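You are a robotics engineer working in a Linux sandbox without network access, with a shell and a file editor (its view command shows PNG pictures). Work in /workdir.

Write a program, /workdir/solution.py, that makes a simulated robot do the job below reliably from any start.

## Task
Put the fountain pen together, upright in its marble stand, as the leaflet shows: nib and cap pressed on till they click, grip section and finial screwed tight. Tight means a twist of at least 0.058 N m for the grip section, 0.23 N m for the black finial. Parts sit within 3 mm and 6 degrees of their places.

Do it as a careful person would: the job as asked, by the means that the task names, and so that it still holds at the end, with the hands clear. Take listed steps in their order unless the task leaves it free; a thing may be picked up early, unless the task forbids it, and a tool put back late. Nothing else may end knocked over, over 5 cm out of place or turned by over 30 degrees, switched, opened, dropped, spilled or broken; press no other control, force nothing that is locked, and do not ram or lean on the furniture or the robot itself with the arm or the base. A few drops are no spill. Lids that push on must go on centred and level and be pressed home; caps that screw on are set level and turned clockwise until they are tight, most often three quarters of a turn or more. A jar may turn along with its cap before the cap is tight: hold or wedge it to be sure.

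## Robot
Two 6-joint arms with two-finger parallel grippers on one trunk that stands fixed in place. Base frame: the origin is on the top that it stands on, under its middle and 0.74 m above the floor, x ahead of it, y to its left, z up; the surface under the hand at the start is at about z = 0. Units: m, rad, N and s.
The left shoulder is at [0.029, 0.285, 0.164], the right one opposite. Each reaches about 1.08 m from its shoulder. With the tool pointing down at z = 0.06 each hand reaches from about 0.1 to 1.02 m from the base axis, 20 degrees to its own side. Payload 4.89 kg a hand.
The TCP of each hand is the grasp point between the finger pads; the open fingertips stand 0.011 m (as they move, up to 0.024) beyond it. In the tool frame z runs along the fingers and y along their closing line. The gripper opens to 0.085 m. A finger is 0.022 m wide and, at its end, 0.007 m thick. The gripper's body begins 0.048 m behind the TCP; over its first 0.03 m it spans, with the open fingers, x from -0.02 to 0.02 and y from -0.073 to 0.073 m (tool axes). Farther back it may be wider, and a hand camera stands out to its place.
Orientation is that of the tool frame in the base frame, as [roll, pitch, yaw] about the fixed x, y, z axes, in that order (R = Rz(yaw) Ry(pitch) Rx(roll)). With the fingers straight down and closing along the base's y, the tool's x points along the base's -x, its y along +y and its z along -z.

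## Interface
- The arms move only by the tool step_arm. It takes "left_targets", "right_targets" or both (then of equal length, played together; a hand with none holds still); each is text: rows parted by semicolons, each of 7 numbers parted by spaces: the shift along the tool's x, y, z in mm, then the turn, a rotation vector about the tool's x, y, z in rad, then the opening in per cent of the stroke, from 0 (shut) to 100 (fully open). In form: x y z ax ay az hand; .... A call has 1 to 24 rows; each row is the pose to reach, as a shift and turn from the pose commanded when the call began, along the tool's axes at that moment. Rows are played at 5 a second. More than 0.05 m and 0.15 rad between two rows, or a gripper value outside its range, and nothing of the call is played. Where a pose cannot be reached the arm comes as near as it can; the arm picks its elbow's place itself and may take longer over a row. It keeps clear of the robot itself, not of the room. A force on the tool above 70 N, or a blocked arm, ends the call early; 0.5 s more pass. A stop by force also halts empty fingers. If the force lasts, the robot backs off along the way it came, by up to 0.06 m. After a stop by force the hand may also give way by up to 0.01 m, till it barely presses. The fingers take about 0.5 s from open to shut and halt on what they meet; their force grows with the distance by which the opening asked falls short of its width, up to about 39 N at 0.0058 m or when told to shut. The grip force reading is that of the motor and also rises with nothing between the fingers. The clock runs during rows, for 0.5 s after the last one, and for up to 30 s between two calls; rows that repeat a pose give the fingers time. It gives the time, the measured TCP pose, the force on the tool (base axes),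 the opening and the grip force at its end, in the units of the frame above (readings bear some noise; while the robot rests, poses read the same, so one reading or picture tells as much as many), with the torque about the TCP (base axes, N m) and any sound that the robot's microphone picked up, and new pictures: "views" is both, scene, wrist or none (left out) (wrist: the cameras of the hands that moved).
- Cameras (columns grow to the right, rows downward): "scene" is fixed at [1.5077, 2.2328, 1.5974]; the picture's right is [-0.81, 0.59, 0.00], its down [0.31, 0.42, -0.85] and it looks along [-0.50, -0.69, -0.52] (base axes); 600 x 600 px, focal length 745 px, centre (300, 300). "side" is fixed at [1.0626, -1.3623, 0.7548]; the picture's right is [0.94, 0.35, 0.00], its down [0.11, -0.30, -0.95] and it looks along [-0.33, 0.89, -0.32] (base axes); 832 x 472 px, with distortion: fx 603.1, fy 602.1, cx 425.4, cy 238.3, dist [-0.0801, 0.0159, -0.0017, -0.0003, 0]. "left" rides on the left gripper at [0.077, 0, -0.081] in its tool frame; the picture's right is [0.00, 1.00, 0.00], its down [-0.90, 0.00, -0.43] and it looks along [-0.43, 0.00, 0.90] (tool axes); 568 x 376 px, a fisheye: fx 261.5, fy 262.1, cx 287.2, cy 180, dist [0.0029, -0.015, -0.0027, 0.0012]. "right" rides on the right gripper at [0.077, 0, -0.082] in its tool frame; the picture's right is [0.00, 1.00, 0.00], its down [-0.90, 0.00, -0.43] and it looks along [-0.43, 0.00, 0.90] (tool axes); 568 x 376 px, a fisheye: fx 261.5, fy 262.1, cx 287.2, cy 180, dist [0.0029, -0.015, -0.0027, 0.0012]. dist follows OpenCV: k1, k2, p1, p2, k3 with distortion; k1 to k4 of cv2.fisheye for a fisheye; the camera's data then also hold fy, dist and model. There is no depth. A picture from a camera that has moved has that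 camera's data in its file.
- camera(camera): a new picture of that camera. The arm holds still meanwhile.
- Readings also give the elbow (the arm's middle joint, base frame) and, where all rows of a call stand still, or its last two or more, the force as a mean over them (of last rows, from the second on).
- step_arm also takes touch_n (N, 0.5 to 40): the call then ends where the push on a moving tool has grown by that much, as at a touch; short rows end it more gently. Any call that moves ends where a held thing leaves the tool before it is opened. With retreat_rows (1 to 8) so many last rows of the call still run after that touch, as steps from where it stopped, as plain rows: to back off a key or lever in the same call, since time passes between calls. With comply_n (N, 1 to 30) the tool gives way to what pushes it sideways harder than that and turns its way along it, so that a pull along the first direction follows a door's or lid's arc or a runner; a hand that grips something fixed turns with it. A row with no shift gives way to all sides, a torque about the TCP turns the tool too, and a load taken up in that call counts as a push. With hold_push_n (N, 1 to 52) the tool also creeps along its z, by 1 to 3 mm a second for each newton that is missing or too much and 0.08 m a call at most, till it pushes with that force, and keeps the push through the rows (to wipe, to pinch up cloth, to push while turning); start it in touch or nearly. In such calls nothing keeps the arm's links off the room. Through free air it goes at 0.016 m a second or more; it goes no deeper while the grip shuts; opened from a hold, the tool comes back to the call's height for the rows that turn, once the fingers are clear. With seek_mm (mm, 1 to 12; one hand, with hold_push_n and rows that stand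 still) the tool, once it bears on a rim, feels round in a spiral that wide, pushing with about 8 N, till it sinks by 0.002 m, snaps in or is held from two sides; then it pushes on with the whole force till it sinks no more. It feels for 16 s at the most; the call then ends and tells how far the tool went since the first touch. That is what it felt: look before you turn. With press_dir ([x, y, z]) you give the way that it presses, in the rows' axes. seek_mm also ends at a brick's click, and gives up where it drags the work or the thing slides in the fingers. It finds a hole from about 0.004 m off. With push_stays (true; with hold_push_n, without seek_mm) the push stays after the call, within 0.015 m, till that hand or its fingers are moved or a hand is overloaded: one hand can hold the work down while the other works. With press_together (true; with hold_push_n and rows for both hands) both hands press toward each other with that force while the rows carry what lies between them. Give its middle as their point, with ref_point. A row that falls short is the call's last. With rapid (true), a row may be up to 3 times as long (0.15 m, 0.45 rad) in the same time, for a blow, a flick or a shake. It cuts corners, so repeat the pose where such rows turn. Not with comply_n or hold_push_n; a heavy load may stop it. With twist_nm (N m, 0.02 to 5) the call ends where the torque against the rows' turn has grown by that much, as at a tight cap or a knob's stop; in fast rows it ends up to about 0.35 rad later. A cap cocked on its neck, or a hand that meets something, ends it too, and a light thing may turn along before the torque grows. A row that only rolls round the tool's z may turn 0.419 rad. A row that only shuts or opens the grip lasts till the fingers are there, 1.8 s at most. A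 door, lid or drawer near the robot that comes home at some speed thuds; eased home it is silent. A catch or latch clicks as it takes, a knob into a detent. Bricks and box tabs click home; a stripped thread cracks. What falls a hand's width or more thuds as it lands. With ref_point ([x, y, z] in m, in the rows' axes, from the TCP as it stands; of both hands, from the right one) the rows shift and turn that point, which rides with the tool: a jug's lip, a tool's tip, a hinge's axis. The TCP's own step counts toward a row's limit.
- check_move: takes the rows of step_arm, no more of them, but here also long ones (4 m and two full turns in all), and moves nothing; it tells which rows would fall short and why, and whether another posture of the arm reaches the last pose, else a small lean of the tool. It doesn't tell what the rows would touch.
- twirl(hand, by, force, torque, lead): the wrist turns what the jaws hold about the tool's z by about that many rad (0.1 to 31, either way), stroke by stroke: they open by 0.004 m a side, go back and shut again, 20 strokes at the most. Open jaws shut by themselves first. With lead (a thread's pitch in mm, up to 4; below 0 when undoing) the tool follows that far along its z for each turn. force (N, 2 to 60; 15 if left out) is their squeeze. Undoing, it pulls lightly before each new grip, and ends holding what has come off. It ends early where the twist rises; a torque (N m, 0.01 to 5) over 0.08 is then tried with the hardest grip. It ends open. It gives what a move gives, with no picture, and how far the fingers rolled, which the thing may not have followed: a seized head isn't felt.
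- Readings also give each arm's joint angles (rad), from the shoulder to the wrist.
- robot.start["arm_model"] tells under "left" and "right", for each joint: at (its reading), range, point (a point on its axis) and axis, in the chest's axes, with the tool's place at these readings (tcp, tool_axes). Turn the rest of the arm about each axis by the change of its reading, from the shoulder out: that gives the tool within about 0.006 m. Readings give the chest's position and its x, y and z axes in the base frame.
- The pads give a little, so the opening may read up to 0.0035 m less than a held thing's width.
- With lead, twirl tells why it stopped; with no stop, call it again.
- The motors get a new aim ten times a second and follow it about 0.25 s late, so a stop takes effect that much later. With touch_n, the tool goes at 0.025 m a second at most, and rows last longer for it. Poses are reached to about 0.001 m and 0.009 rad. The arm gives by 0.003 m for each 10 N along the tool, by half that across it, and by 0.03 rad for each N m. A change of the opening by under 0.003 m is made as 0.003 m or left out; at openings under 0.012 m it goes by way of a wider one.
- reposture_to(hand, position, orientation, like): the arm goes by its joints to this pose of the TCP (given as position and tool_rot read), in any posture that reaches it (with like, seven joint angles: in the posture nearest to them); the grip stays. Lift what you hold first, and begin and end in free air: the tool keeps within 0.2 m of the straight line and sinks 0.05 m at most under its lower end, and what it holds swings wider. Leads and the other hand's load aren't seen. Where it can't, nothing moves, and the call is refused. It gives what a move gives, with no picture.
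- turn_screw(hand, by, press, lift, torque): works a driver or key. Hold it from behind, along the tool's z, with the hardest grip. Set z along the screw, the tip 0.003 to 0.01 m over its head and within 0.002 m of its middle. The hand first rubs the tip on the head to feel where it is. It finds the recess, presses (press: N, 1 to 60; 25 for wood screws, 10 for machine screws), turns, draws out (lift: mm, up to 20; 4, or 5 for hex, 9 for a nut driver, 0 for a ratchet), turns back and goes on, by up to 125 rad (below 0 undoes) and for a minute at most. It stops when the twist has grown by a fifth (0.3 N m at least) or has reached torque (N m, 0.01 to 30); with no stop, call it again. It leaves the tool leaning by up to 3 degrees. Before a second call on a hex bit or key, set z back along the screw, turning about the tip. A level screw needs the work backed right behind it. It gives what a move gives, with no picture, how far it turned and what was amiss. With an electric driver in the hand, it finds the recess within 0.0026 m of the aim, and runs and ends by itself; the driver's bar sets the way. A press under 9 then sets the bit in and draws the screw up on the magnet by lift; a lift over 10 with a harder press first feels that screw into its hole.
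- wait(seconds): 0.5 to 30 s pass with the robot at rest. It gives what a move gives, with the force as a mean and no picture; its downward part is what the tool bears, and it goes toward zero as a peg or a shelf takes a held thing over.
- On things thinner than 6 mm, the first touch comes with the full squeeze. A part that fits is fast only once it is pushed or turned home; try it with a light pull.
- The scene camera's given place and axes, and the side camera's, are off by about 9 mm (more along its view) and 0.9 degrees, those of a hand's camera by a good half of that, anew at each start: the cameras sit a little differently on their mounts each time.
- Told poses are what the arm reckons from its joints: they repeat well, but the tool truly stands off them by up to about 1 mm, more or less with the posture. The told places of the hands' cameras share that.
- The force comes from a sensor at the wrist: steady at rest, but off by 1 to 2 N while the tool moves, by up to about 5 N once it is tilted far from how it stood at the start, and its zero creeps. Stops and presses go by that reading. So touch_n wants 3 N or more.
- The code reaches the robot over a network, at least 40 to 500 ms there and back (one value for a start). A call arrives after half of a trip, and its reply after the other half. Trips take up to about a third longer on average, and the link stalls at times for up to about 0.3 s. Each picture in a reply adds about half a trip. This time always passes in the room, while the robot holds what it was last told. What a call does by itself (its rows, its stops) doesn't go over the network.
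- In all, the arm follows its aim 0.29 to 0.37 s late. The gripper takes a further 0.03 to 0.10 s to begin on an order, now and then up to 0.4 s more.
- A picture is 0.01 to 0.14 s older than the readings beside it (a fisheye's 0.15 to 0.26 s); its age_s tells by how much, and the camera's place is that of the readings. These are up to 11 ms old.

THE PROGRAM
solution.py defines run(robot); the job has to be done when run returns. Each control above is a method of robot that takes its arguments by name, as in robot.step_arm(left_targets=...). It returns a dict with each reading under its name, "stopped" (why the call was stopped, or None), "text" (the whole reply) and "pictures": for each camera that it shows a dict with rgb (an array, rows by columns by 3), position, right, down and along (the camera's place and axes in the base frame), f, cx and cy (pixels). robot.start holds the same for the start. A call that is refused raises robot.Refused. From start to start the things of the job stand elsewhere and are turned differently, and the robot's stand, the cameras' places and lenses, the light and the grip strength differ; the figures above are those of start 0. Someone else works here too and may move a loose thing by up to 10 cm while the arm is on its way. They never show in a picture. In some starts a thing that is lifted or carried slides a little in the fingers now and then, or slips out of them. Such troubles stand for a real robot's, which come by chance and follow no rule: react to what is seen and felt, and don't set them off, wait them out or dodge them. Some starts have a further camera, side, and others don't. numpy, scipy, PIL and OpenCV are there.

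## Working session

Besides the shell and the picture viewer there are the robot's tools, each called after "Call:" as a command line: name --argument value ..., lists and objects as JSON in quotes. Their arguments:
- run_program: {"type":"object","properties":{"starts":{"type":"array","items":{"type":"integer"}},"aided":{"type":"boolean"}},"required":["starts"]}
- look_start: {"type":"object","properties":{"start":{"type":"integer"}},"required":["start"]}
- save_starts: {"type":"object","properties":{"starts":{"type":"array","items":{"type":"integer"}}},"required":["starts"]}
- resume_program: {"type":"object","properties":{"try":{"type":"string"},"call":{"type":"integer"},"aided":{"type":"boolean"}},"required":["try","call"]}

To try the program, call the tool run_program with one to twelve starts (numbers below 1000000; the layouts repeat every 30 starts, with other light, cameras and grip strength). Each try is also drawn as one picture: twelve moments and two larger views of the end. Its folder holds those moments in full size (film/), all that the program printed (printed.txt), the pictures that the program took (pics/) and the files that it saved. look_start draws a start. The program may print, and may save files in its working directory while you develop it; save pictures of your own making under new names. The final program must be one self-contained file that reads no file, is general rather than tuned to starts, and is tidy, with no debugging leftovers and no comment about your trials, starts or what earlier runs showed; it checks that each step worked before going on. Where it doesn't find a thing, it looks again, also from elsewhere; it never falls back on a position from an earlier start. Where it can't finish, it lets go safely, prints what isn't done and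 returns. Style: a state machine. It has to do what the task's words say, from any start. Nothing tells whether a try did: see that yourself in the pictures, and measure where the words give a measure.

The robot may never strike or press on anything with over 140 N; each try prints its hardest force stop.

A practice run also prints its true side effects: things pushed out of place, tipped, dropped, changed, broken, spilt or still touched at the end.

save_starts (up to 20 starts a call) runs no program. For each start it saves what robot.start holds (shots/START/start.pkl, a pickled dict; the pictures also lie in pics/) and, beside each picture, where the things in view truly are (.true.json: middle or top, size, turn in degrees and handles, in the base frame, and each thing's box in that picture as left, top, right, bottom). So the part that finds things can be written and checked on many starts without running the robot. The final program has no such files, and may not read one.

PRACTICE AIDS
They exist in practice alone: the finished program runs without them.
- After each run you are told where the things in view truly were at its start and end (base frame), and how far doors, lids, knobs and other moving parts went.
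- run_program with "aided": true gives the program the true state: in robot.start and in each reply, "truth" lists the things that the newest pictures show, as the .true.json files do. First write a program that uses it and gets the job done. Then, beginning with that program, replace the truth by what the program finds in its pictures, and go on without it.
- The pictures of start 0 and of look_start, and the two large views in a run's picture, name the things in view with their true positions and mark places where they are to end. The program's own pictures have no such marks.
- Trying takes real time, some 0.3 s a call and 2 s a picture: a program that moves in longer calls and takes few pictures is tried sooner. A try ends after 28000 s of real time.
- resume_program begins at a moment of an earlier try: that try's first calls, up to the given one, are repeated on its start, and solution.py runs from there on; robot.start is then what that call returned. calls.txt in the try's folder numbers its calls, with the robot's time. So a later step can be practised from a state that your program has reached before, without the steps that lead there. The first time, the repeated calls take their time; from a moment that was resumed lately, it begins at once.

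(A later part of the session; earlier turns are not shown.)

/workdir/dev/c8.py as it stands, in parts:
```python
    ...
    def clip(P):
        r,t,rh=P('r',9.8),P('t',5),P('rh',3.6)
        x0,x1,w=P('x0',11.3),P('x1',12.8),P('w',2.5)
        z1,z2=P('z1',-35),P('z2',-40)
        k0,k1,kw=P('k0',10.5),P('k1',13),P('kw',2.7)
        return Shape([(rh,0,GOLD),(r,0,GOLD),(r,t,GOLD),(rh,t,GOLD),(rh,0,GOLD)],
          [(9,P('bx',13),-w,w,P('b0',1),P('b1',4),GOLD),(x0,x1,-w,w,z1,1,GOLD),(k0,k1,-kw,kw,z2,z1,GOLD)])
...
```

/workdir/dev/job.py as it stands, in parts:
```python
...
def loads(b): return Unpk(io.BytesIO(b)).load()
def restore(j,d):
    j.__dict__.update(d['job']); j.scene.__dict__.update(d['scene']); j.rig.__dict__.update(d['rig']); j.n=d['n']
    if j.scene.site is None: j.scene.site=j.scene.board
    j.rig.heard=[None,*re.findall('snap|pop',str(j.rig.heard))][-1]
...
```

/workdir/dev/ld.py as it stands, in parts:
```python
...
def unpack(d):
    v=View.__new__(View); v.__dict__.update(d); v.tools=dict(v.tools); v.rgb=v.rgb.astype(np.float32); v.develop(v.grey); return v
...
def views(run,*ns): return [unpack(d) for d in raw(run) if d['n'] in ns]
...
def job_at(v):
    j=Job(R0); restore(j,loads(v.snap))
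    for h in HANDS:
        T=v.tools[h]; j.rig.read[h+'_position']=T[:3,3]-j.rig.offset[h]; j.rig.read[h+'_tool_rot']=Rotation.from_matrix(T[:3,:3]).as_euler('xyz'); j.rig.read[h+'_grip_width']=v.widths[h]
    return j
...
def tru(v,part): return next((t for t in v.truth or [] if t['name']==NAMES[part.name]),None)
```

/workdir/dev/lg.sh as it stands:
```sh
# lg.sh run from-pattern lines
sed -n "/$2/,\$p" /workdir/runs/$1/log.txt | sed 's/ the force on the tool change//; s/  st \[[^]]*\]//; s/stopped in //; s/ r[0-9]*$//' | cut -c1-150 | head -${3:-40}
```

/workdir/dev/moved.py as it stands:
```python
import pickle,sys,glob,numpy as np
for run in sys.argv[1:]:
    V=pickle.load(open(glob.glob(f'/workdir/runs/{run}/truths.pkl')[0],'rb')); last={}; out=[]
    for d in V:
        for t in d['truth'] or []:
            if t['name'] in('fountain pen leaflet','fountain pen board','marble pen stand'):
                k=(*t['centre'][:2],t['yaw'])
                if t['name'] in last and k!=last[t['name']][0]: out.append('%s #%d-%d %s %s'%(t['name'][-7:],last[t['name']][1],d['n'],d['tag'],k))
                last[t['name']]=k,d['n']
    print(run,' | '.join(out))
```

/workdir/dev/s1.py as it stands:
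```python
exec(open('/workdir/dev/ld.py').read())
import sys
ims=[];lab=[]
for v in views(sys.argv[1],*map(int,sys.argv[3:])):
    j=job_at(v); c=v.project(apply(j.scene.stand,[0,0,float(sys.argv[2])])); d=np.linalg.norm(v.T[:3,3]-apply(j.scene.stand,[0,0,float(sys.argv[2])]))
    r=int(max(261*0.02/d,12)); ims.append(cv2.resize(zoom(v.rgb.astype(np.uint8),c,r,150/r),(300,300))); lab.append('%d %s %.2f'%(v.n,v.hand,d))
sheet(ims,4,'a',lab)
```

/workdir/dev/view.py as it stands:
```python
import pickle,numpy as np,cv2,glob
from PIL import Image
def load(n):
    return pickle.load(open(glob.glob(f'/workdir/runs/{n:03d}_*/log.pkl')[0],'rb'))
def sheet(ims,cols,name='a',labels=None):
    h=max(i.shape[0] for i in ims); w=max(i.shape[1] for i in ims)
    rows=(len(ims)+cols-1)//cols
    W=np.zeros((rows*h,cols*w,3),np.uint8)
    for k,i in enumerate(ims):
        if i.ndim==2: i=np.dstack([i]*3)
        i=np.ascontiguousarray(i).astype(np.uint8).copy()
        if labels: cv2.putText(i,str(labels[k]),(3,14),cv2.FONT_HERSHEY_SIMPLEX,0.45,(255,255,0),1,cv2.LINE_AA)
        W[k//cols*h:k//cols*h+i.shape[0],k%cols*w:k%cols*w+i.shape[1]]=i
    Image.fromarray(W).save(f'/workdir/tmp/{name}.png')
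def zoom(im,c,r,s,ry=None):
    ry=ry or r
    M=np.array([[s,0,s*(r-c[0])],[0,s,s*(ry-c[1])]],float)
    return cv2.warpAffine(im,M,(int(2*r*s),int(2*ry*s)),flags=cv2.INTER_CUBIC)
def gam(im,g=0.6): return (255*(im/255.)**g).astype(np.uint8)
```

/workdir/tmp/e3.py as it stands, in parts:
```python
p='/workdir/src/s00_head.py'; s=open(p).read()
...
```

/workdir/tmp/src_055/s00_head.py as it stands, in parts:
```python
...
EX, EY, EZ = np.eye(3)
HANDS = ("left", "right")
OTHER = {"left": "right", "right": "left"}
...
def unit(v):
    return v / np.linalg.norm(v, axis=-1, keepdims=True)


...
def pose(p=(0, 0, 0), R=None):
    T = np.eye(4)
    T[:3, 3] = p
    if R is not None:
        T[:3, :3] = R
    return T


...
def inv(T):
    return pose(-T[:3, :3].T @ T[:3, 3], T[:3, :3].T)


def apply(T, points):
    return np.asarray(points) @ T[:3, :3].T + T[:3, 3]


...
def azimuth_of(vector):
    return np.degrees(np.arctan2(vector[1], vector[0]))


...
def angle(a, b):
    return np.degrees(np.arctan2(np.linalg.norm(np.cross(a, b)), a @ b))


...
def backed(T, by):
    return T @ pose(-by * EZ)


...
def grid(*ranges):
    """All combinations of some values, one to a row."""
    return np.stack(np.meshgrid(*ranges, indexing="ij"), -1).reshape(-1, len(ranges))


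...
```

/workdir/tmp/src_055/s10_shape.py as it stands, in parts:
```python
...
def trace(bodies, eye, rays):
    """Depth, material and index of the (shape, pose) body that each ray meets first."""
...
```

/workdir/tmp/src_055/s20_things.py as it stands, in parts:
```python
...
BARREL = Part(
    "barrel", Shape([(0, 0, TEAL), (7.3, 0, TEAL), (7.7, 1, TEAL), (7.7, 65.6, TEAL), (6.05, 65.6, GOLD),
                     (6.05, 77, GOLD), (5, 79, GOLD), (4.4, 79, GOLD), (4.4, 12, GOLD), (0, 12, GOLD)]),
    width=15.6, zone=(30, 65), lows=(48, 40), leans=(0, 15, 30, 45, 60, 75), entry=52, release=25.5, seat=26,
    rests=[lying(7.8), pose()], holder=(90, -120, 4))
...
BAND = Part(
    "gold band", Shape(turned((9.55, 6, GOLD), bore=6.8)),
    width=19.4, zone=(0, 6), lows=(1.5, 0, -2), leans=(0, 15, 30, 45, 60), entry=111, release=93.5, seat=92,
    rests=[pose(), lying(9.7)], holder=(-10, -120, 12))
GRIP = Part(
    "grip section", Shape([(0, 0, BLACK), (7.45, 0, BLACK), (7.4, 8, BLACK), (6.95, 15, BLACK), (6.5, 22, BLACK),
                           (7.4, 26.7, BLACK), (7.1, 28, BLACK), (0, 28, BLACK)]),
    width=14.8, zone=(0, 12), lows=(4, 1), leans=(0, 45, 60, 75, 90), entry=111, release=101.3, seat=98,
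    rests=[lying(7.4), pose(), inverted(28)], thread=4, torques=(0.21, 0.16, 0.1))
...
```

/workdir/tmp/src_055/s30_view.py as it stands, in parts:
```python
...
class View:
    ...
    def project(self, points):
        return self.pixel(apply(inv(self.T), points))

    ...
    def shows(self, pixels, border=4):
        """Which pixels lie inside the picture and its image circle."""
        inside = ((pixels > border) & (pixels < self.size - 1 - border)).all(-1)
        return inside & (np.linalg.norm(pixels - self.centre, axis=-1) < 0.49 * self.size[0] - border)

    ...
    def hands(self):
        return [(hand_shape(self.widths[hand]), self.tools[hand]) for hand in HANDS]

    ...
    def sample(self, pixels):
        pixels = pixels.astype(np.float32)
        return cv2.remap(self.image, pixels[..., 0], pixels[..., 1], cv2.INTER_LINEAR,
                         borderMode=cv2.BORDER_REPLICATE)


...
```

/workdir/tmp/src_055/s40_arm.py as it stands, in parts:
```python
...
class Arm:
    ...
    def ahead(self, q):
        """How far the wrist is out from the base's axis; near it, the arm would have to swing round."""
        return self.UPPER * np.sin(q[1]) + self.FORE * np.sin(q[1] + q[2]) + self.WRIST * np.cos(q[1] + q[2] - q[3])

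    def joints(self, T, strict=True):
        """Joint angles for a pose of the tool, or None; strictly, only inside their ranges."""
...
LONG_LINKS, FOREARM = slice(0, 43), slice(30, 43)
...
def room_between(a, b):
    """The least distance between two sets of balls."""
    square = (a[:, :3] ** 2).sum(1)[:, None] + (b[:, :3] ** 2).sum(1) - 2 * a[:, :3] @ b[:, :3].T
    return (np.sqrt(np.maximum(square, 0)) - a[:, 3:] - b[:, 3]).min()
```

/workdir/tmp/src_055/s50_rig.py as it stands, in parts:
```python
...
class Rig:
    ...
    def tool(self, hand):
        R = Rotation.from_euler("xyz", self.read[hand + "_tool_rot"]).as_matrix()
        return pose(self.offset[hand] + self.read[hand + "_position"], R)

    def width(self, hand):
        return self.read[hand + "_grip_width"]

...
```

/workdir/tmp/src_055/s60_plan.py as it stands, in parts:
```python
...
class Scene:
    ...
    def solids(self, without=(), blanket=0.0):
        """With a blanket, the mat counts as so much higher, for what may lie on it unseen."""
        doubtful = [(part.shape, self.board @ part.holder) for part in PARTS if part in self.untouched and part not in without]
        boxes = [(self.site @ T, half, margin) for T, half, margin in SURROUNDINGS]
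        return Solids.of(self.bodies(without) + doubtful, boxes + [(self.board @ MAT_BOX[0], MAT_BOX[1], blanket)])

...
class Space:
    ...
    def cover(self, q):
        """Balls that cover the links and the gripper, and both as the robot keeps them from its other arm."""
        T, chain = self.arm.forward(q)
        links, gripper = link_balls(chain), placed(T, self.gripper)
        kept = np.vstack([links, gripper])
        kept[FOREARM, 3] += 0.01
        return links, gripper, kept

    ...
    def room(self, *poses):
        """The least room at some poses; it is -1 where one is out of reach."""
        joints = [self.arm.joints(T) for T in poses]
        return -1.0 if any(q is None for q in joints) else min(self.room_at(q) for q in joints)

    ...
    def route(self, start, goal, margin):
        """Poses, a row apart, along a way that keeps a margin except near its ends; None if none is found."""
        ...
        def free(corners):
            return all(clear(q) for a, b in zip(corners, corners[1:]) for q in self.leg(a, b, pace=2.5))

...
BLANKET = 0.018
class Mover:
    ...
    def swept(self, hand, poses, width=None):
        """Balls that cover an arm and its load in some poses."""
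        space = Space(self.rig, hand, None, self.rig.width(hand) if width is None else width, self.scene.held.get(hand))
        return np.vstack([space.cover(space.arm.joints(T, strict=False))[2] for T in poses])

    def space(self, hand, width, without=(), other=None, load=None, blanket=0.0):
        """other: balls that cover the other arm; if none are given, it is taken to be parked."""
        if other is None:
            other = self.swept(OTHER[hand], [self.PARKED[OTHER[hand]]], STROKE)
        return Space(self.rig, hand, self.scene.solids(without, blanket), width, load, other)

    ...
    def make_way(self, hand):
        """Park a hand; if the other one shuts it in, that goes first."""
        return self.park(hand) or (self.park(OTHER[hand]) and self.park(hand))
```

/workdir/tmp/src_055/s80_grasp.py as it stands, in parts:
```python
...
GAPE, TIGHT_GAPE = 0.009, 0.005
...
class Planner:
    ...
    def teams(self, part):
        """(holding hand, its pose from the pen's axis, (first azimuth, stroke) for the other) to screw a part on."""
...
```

```bash
cd /workdir/dev; cat > s3.py <<'EOF'
exec(open('/workdir/dev/ld.py').read())
for run in sorted(glob.glob('/workdir/runs/055_*')):
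    out={'rrel VERIFY':[], 'idge VERIFY':[]}
    for d in pickle.load(open(run+'/views00.pkl','rb'))+pickle.load(open(run+'/views01.pkl','rb')):
        if d['tag'] in out:
            v=unpack(d); j=job_at(v); P=apply(j.scene.stand,grid([-.001,0,.001],[-.001,0,.001],[0.1055])); eye=v.T[:3,3]
            depth=trace(v.hands(),eye,unit(P-eye))[0]; free=(depth>np.linalg.norm(P-eye,axis=1))&v.shows(v.project(P))
            c=np.median(v.sample(v.project(P)[None])[0],0); col,row=(np.clip(v.project(P)+0.5,0,v.size-1)).astype(int).T
            dip=np.degrees(np.arcsin(unit(eye-P[4])[2]))
            if free.all(): out[d['tag']].append('%.2f/%.2f(%d,%d)'%(c[2],c[2]/c[0],dip,100*np.linalg.norm(eye-P[4])))
    print(run[-2:],'E',' '.join(out['rrel VERIFY']),'| F',' '.join(out['idge VERIFY']))
EOF
PYTHONWARNINGS=ignore python s3.py
```

```text
32 E 0.53/0.46(-7,16) 0.00/0.01(59,15) | F 1.29/0.92(10,11) 1.46/0.92(64,18) 0.65/0.95(31,11) 1.11/1.11(21,11) 0.76/0.91(31,11) 0.78/0.94(42,12) 1.16/0.89(53,60) 0.43/1.04(22,11) 1.07/1.09(21,11) 0.49/1.13(55,12) 0.56/0.94(42,12)
33 E 0.63/0.57(-6,15) 0.00/0.00(58,14) | F 1.03/0.92(20,10) 1.21/0.92(64,18)
35 E 0.00/0.00(56,14) 0.06/0.13(22,22) | F 0.99/0.90(10,10) 0.97/0.92(48,17)
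38 E 0.00/0.04(56,15) 0.87/0.66(-8,16) | F 1.03/0.93(21,11) 1.11/0.92(63,18) 0.72/0.94(42,12) 0.95/1.05(18,11) 0.69/1.02(53,13) 0.55/0.88(54,12)
39 E 0.27/0.66(-5,15) 0.01/1.54(58,15) | F 1.36/0.97(12,11) 0.88/0.94(64,18) 0.52/0.98(29,13) 0.86/1.01(21,12) 0.60/0.93(29,13) 0.73/0.94(54,13)
40 E 0.00/0.03(59,14) 0.94/0.69(-13,13) | F 0.99/0.94(36,15) 1.28/0.89(62,18)
44 E 0.00/0.00(55,14) 0.06/0.17(-6,15) | F 1.16/0.90(20,11) 1.62/0.87(64,17)
47 E 0.13/0.20(1,14) 0.01/0.02(59,14) | F 0.97/0.92(47,17) 1.04/0.93(23,20)
48 E 0.27/0.27(3,14) 0.01/0.03(58,15) | F 1.45/0.95(10,10) 1.35/0.89(64,18) 0.83/0.89(56,12) 1.13/1.03(22,12) 1.02/0.95(29,13) 0.98/0.93(55,13)
53 E 0.00/0.00(58,14) 0.28/0.88(2,14) | F 1.34/0.99(13,10) 1.29/0.88(62,17)
54 E 0.74/0.58(-7,15) 0.01/0.75(59,14) | F 0.97/0.93(21,10) 1.03/0.92(64,17) 0.81/0.95(53,11) 1.23/1.01(21,11) 0.97/0.93(32,11) 1.05/0.94(53,12)
58 E 0.27/0.41(-7,14) 0.01/0.37(58,14) | F 1.14/0.96(13,9) 1.57/0.88(63,17) 0.66/0.97(40,12) 0.86/1.04(30,11) 0.85/0.93(41,12) 0.66/0.93(20,10)
```

```bash
cd /workdir; bash dev/lg.sh 055_start58 "^tion FIND" 62; echo; bash dev/lg.sh 055_start40 "^cap FIND" 26; echo;  bash dev/lg.sh 055_start35 "^nial FIND" 12
```

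```text
tion FIND #122 t304
  seen tion 0.91(1)
tion PICK #129 t323
  grasp left 2.9 (90.0, 180.0, 0.001, 0.0055) open 24
  #136 row 4 (left hand): the held thing left the tool;   F[0.1, -0.3, 0.3] T[0.04, 0.01, 0.01] w0.0
  TROUBLE the left hand's load: row 4 (left hand): the held thing left the tool; the commanded pose is now the measured one
tion RECOVER #136 t342
tion SEARCH #138 t345
  seen tion 0.90(1)
tion SEARCH #141 t356
  seen tion 0.92(2)
tion FIND #144 t365
  seen tion 0.72(1)
tion PICK #150 t385
  grasp right 1.5 None open 24
  w14.7
tion LAY_DOWN #156 t398
  #159 row 11 (right hand):  F[0.0, -0.3, 0.5] T[0.05, 0.0, 0.0] w14.7
tion FIND #161 t413
  seen tion 0.81(1), cap 0.81(0)
tion PICK #167 t428
  grasp left 2.9 (90.0, 180.0, 0.001, 0.0055) open 24
  w15.4
tion CARRY #173 t443
tion ALIGN #176 t456
  fit #178 0.95/62 all 0.77 [  1.8   2.4 126.7] tilt 2.1 spin -140 dhold [-1.8 -0.1 -0.2] 2 st [ 0.4 -0.5] TRUE z126 t6 y25.0
tion ALIGN #180 t460
  fit #182 0.89/58 all 0.76 [  0.7   0.5 115.9] tilt 0.7 spin -140 dhold [-0.3  0.   0.1] 1 st [-0. -0.] TRUE z115 t4 y25.0
tion INSERT #183 t462
tion VERIFY #186 t468
  fit #188 0.84/160 all 0.81 [  0.1  -0.  102. ] tilt 1.9 spin -140 TRUE z102 t0 y25.0
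tion HOLD #188 t468
  TROUBLE no hand gets to hold the barrel
tion RECOVER #190 t479
tion VERIFY #190 t479
  fit #192 0.56/23 all 0.65 [-7.6  4.  99.2] tilt 25.9 spin -138 TRUE z102 t0 y25.0
tion VERIFY #195 t495
  fit #197 0.74/175 all 0.80 [  0.   -0.1 101.9] tilt 0.5 spin -140 TRUE z102 t0 y25.0
tion HOLD #197 t495
  TROUBLE no hand gets to hold the barrel
tion RECOVER #200 t515
tion VERIFY #200 t515
  fit #202 0.71/19 all 0.74 [ -0.2  -0.  126.5] tilt 179.8 spin 40 TRUE z102 t0 y25.0
tion VERIFY #206 t556
  fit #208 0.80/159 all 0.80 [  0.1   0.  101.8] tilt 0.5 spin -140 TRUE z102 t0 y25.0
tion HOLD #208 t556
  fit #216 0.87/140 all 0.81 [ -0.2  -0.1 101.6] tilt 0.4 spin -140 TRUE z102 t0 y25.0
tion SCREW #221 t600
  fit #223 0.84/157 all 0.76 [ -0.4   0.  101.8] tilt 0.6 spin -140 TRUE z102 t0 y25.0
tion SCREW #252 t660
  fit #254 0.84/161 all 0.75 [-0.   0.4 99.1] tilt 0.8 spin 0 TRUE z100 t0 y-31.0
  #270 row 6 (right hand): the torque grew by the amount  F[0.0, 0.1, -0.4] T[0.18, 0.1, -0.09] w15.7
tion TIGHTEN #271 t704
  #272 row 10 (right hand): the torque grew by the amoun  F[0.2, -0.2, -0.4] T[0.0, -0.03, -0.16] w15.4
tion NEXT #277 t716
nib FIND #277 t716
  seen  nib 0.79(1)
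nib PICK #284 t739
  grasp left 1.2 None open 19
  w9.9
nib LAY_DOWN #292 t760
nib FIND #296 t769

cap FIND #266 t656
  seen cap 0.80(1)
cap PICK #272 t677
  grasp right 1.4 None open 28
  w19.7
cap LAY_DOWN #280 t702
  #281 row 13 (right hand): the held thing left the tool  F[0.3, 0.5, 0.2] T[-0.05, 0.02, -0.03] w0.0
  TROUBLE the right arm was stopped on its way: row 13 (right hand): the held thing left the tool; the commanded pose is now the measured one
cap RECOVER #281 t706
cap SEARCH #283 t709
  seen cap 0.81(0)
cap SEARCH #288 t724
  seen cap 0.83(0)
cap FIND #292 t737
  seen cap 0.86(1)
cap PICK #297 t751
  grasp right 3.2 (60.0, 0.0, 0.04, 0.008) open 28
  w19.1
cap CARRY #304 t773
cap ALIGN #307 t785
  fit #309 0.70/116 all 0.79 [ -0.    0.5 171.8] tilt 0.4 spin 60 dhold [ 0.9 -0.1 -0.2] 0 st [0.2 0.2] TRUE z172 t0 y-220.0
cap ALIGN #311 t792
  fit #313 0.65/151 all 0.75 [ -0.2  -0.1 133.2] tilt 0.5 spin 60 dhold [-0.2 -0.  -0.1] 0 st [0. 0.] TRUE z134 t0 y-220.0
cap INSERT #320 t802
cap VERIFY #323 t810
  fit #325 0.79/204 all 0.79 [-0.   0.1 98.2] tilt 0.5 spin 60 TRUE z99 t0 y-220.0

nial FIND #382 t816
  seen nial 0.86(1)
nial PICK #389 t837
  grasp left 3.0 (0.0, 0.0, 0.003, 0.011) open 27
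  TROUBLE the left jaws shut to 0.0 mm, not 17.8
nial RECOVER #396 t852
nial FIND #396 t852
  seen nial 0.80(1)
nial FIND #400 t860
  TRACK 9 [-1.8 -2.2]
  seen nial 0.84(1)
nial PICK #405 t872
```

```bash
cd /workdir; bash dev/lg.sh 055_start54 "^band FIND" 24; echo; bash dev/lg.sh 055_start53 "^nib FIND" 24; echo; bash dev/lg.sh 055_start38 "^nib FIND" 12; python dev/moved.py $(cd runs; ls -d 055*) | cut -c1-400
```

```text
band FIND #98 t262
  seen band 0.89(1), tion 0.87(1), nial 0.84(0), clip 0.72(0)
band PICK #104 t282
  grasp right 3.4 (0.0, 0.0, -0.002, 0.011) open 28
  w19.7
band CARRY #110 t300
band ALIGN #113 t310
  fit #115 0.75/110 all 0.73 [ -0.6  -0.6 126.4] tilt 0.7 spin -0 dhold [-0.3  0.1 -0.2] 0 st [0.9 0.2] TRUE z127 t0 y0.0
band ALIGN #117 t313
  fit #119 0.78/123 all 0.75 [ -0.3   0.2 115.6] tilt 1.6 spin 0 dhold [-0.1  0.1 -0.2] 1 st [ 0.1 -0.1] TRUE z116 t1 y0.0
band INSERT #121 t317
band ALIGN #123 t321
  fit #125 0.34/53 all 0.58 [  0.1   0.1 112. ] tilt 0.3 spin 0 dhold [-0.4  0.2 -0.3] 0 st [-0.1  0.3] TRUE z113 t1 y0.0
band LAY_DOWN #125 t321
band FIND #132 t344
  seen band 0.84(1),  nib 0.65(1)
band PICK #137 t358
  grasp right 3.0 (0.0, 0.0, 0.0015, 0.011) open 28
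  w18.7
band CARRY #143 t372
band ALIGN #145 t381
  fit #147 0.70/78 all 0.69 [  0.6  -0.3 126.7] tilt 1.0 spin -0 dhold [-0.  -0.2 -0.1] 1 st [-0.4 -0.4] TRUE z127 t0 y-1.0
band ALIGN #149 t384
  fit #151 0.81/83 all 0.72 [  0.6  -0.4 116.8] tilt 0.1 spin -0 dhold [-0.  -0.  -0.1] 0 st [0.  0.1] TRUE z117 t1 y-1.0

nib FIND #253 t658
  seen  nib 0.78(0)
nib PICK #260 t680
  grasp left 2.5 (90.0, 180.0, 0.0095, 0.0032) open 19
  w10.4
nib CARRY #267 t702
nib ALIGN #271 t722
  fit #273 0.37/50 all 0.67 [  0.7   0.5 141. ] tilt 1.0 spin -20 dhold [ 0.   0.2 -0.5] 1 st [-0.5  0.4] TRUE z141 t1 y-19.0
nib LAY_DOWN #273 t722
nib FIND #280 t753
  seen nial 0.83(0), cap 0.72(1),  nib 0.70(0)
nib PICK #284 t762
  grasp left 2.6 (55.0, 0.0, 0.012, 0.0032) open 19
  w10.0
nib CARRY #290 t779
nib ALIGN #294 t796
  fit #296 0.81/121 all 0.77 [ -0.4   1.2 142.1] tilt 0.3 spin -0 dhold [ 0.1  0.5 -0.2] 0 st [ 0.1 -0.7] TRUE z142 t0 y-2.0
nib ALIGN #298 t801
  fit #300 0.77/127 all 0.76 [ -0.1   0.2 131.3] tilt 0.1 spin -0 dhold [-0.1 -0.   0. ] 0 st [-0.  -0.1] TRUE z132 t0 y-2.0
nib INSERT #305 t810
nib VERIFY #308 t816
  fit #310 0.78/135 all 0.77 [ -0.    0.  117.9] tilt 0.4 spin -4 TRUE z118 t0 y-1.0
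nib PRESS #310 t816
  fit #313 0.84/116 all 0.80 [  0.2  -0.  118. ] tilt 0.6 spin 2 TRUE z118 t0 y-1.0

nib FIND #234 t535
  seen  nib 0.73(0)
nib PICK #240 t546
  grasp left 1.1 None open 19
  w10.4
nib LAY_DOWN #247 t564
nib FIND #251 t572
  seen  nib 0.76(0)
nib PICK #257 t590
  grasp right 2.9 (90.0, 180.0, 0.0095, 0.0032) open 19
  w10.1
nib CARRY #264 t609
055_start32 
055_start33 
055_start35 
055_start38 
055_start39 
055_start40 n stand #131-138 tion VERIFY (0.455, 0.049, 90.0)
055_start44 n stand #171-202 tion SCREW (0.456, 0.0, 90.0) | n stand #203-232 nib FIND (0.455, -0.001, 90.0)
055_start47 
055_start48 
055_start53 
055_start54 
055_start58 n stand #553-581 nial SCREW (0.456, -0.05, 90.0) | n stand #582-603 nial SCREW (0.456, -0.051, 90.0)
```

```bash
cd /workdir/dev; cat > s4.py <<'EOF'
exec(open('/workdir/dev/ld.py').read())
import sys
def dry(j,say=True):
    rig=j.rig
    def rows(hand,steps,openings=None,**o):
        T=rig.tool(hand)@steps[-1]; rig.read[hand+'_position']=T[:3,3]-rig.offset[hand]; rig.read[hand+'_tool_rot']=Rotation.from_matrix(T[:3,:3]).as_euler('xyz')
        if openings: rig.opening[hand]=openings[-1]
        if rig.opening[hand]>0: rig.read[hand+'_grip_width']=rig.opening[hand]
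    rig.rows=rows
    tg=j.mover.try_go
    def try_go(hand,goal,opening=None):
        t=time.time(); r=tg(hand,goal,opening); print('  try_go',hand,goal[:3,3].round(3),r,'%.1fs'%(time.time()-t)); return r
    j.mover.try_go=try_go
if __name__=='__main__':
  for n in (188,197,208):
    v=views('055_start58',n)[0]; j=job_at(v); dry(j); print(n,[j.rig.tool(h)[:3,3].round(3) for h in HANDS],[j.rig.arms[h].joints(j.rig.tool(h),False).round(2) for h in HANDS])
    j.scene.pen[GRIP]=pose(0.102*EZ)
    for h in HANDS:
        sp=j.mover.space(h,j.rig.width(h),other=j.mover.swept(OTHER[h],[j.rig.tool(OTHER[h])]),blanket=BLANKET); q=sp.arm.joints(j.rig.tool(h),False); links,gr,kept=sp.cover(q)
        print('  room',h,'%.1f %.1f %.1f %.1f'%(sp.solids.room(np.vstack([links,gr]))*1e3,room_between(gr,links[LONG_LINKS])*1e3-25,sp.arm.ahead(q)*1e3-160,room_between(kept,sp.other)*1e3-4))
    for h in HANDS: print(' make_way',h,j.mover.make_way(h))
    T=j.planner.teams(GRIP); print(' teams',[(h,round(azimuth_of(H[:3,2])),round(angle(H[:3,2],-EZ)),int(w[0]),int(w[1])) for h,H,w in T[:6]])
EOF
PYTHONWARNINGS=ignore python s4.py; sed -n 186,212p ../runs/055_start58/calls.txt | tr '\n' ';'
```

```text
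188 [array([ 0.506, -0.007,  0.121]), array([ 0.461, -0.121,  0.138])] [array([ 0.21,  0.95,  1.17,  0.47,  0.66, -0.06]), array([0.35, 0.1 , 2.51, 3.35, 1.54, 1.64])]
  room left 19.8 163.5 513.7 64.1
  room right 13.3 94.8 156.0 64.1
  try_go left [0.32 0.29 0.52] True 0.0s
 make_way left True
  try_go right [ 0.32 -0.29  0.52] True 0.0s
 make_way right True
 teams [('left', -168, 85, 30, -160), ('left', -160, 85, 30, -160), ('left', -144, 85, 30, -160), ('left', -152, 85, 30, -160), ('left', -136, 85, 30, -160), ('left', -120, 85, 30, -160)]
197 [array([ 0.523, -0.055,  0.107]), array([ 0.457, -0.055,  0.155])] [array([ 0.23,  0.76,  1.45,  1.06,  0.41, -0.65]), array([0.77, 0.44, 1.59, 1.59, 2.23, 2.23])]
  room left 15.4 177.2 487.1 16.8
  room right 34.4 17.2 462.7 16.8
  try_go left [0.32 0.29 0.52] True 0.1s
 make_way left True
  try_go right [ 0.32 -0.29  0.52] True 0.0s
 make_way right True
 teams [('left', -160, 85, 30, -160), ('left', -144, 85, 30, -160), ('left', -168, 85, 30, -160), ('left', -152, 85, 30, -160), ('left', -136, 85, 30, -160), ('left', -136, 78, 100, -110)]
208 [array([ 0.396, -0.014,  0.149]), array([ 0.453, -0.049,  0.156])] [array([ 1.03,  0.41,  1.85,  2.08,  2.53, -2.85]), array([ 0.32,  0.47,  1.5 ,  1.28,  1.17, -2.7 ])]
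  room left 10.2 11.6 410.9 27.4
  room right 6.8 139.8 470.6 27.4
  try_go left [0.32 0.29 0.52] True 0.4s
 make_way left True
  try_go right [ 0.32 -0.29  0.52] True 0.1s
 make_way right True
 teams [('left', -160, 85, 30, -160), ('left', -144, 85, 30, -160), ('left', -168, 85, 30, -160), ('left', -152, 85, 30, -160), ('left', -136, 85, 30, -160), ('left', -144, 78, 90, -110)]
186 467.9 s step_arm;187 468.1 s camera;188 468.5 s camera;189 474.4 s step_arm;190 479.4 s step_arm;191 480.9 s camera;192 481.2 s camera;193 488.1 s step_arm;194 494.0 s step_arm;195 495.4 s step_arm;196 495.6 s camera;197 496.1 s camera;198 509.2 s step_arm;199 510.7 s step_arm;200 514.8 s step_arm;201 516.1 s camera;202 516.5 s camera;203 524.7 s step_arm;204 527.1 s step_arm;205 551.0 s step_arm;206 556.1 s step_arm;207 556.3 s camera;208 556.7 s camera;209 569.3 s step_arm;210 573.3 s step_arm;211 578.8 s step_arm;212 581.2 s step_arm;
```

```bash
cd /workdir/dev; cat > s5.py <<'EOF'
exec(open('/workdir/dev/s4.py').read().replace("__name__=='__main__'","False"))
v=views('055_start58',188)[0]; j=job_at(v); dry(j)
D=pickle.load(open('/workdir/runs/055_start58/states.pkl','rb')); state,d=loads([b for t,n,b in D['states'] if t=='tion HOLD'][0]); restore(j,d)
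for h in HANDS: j.mover.make_way(h)
print({p.name:(inv(j.scene.board)@T)[:3,3].round(3) for p,T in j.scene.loose.items()})
T=j.planner.teams(GRIP); print(' teams',[(h,round(azimuth_of(H[:3,2])),round(angle(H[:3,2],-EZ)),int(w[0]),int(w[1])) for h,H,w in T])
for h,H,w in T[:10]:
    goal=backed(j.scene.stand@H,0.04)
    for width in (BARREL.width+2*GAPE,max(BARREL.width+2*GAPE,j.rig.width(h))):
        sp=j.mover.space(h,width,other=j.mover.swept(OTHER[h],[j.rig.tool(OTHER[h])]),blanket=BLANKET); q=sp.arm.joints(goal); links,gr,kept=sp.cover(q)
        print(h,'w%.0f room %.1f'%(width*1e3,sp.room(goal)*1e3),'route',sp.route(j.rig.tool(h),goal,0.004) is not None,end=' | ')
    print()
EOF
PYTHONWARNINGS=ignore python s5.py
```

```text
  try_go left [0.32 0.29 0.52] True 0.0s
  try_go right [ 0.32 -0.29  0.52] True 0.0s
{'black finial': array([0.014, 0.278, 0.   ]), 'pocket clip': array([0.085, 0.288, 0.01 ]), 'cap': array([ 0.106, -0.02 ,  0.009]), 'gold nib': array([ 0.169, -0.192,  0.005])}
 teams [('left', -152, 85, 30, -160), ('left', -168, 85, 30, -160), ('left', -160, 85, 30, -160), ('left', -144, 85, 30, -160), ('left', -136, 85, 30, -160), ('left', -144, 78, 90, -110), ('left', -120, 85, 30, -160), ('left', -136, 78, 100, -110), ('left', -160, 78, 70, -100), ('left', -176, 78, 60, -110), ('left', -152, 78, 80, -100), ('left', -168, 78, 60, -100), ('left', -128, 78, 100, -100), ('left', -120, 78, 110, -100)]
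left w34 room -1.1 route False | left w34 room -1.1 route False | 
left w34 room -1.1 route False | left w34 room -1.1 route False | 
left w34 room -1.1 route False | left w34 room -1.1 route False | 
left w34 room -1.1 route False | left w34 room -1.1 route False | 
left w34 room -1.1 route False | left w34 room -1.1 route False | 
left w34 room 17.5 route True | left w34 room 17.5 route True | 
left w34 room -1.1 route False | left w34 room -1.1 route False | 
left w34 room 17.5 route True | left w34 room 17.5 route True | 
left w34 room 17.5 route True | left w34 room 17.5 route True | 
left w34 room 5.0 route True | left w34 room 5.0 route True | 
```

```bash
cd /workdir; sed -n 117,127p runs/055_start54/calls.txt | tr '\n' ';'; echo; grep -n -A3 "band INSERT" runs/055_start54/log.txt | cut -c1-200; ls runs/055_start54; grep -c . runs/055_start54/printed.txt; cd dev; PYTHONWARNINGS=ignore python s1.py 055_start54 0.110 118 119 124 125; cat > s6.py <<'EOF'
exec(open('/workdir/dev/ld.py').read())
for v in views('055_start54',119,125):
    j=job_at(v); h=j.hand; print(v.n,(inv(j.scene.stand)@v.tools[h]@j.scene.held[h][1])[:3,3]*1e3,v.tools[h][:3,3],v.widths, tru(v,BAND))
EOF
PYTHONWARNINGS=ignore python s6.py
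```

```text
117 313.4 s step_arm;118 313.6 s camera;119 313.9 s camera;120 315.6 s step_arm;121 316.6 s step_arm;122 319.8 s step_arm;123 321.0 s step_arm;124 321.1 s camera;125 321.4 s camera;126 327.1 s step_arm;127 333.2 s step_arm;
47:band INSERT #121 t317 r819
48-band ALIGN #123 t321 r832
49-  fit #125 0.34/53 all 0.58 [  0.1   0.1 112. ] tilt 0.3 spin 0 dhold [-0.4  0.2 -0.3] 0 st [-0.1  0.3] TRUE z113 t1 y0.0
50-band LAY_DOWN #125 t321 r841
--
61:band INSERT #154 t388 r1004
62-band VERIFY #157 t395 r1018
63-  fit #159 0.85/78 all 0.73 [ 0.1 -0.3 91.3] tilt 0.5 spin -0  st [-0. -0.] TRUE z92 t0 y0.0
64-band NEXT #159 t395 r1022
calls.txt
film
film.png
log.txt
pics
printed.txt
solution.py
states.pkl
truths.pkl
views00.pkl
views01.pkl
views02.pkl
views03.pkl
2
119 [  0.2822   0.0935 115.8362] [ 0.5056 -0.0002  0.1474] {'left': 0.0853, 'right': 0.0197} {'name': 'gold band', 'centre': [0.505, 0.0, 0.128], 'size': [0.02, 0.02, 0.006], 'yaw': 90.0, 'tilt': 1, 'foot_top_z': [0.125, 0.131]}
125 [  0.6554   0.1226 112.5622] [ 0.5068 -0.0007  0.1443] {'left': 0.0853, 'right': 0.0197} {'name': 'gold band', 'centre': [0.506, 0.0, 0.125], 'size': [0.02, 0.02, 0.006], 'yaw': 90.0, 'tilt': 1, 'foot_top_z': [0.122, 0.128]}
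```

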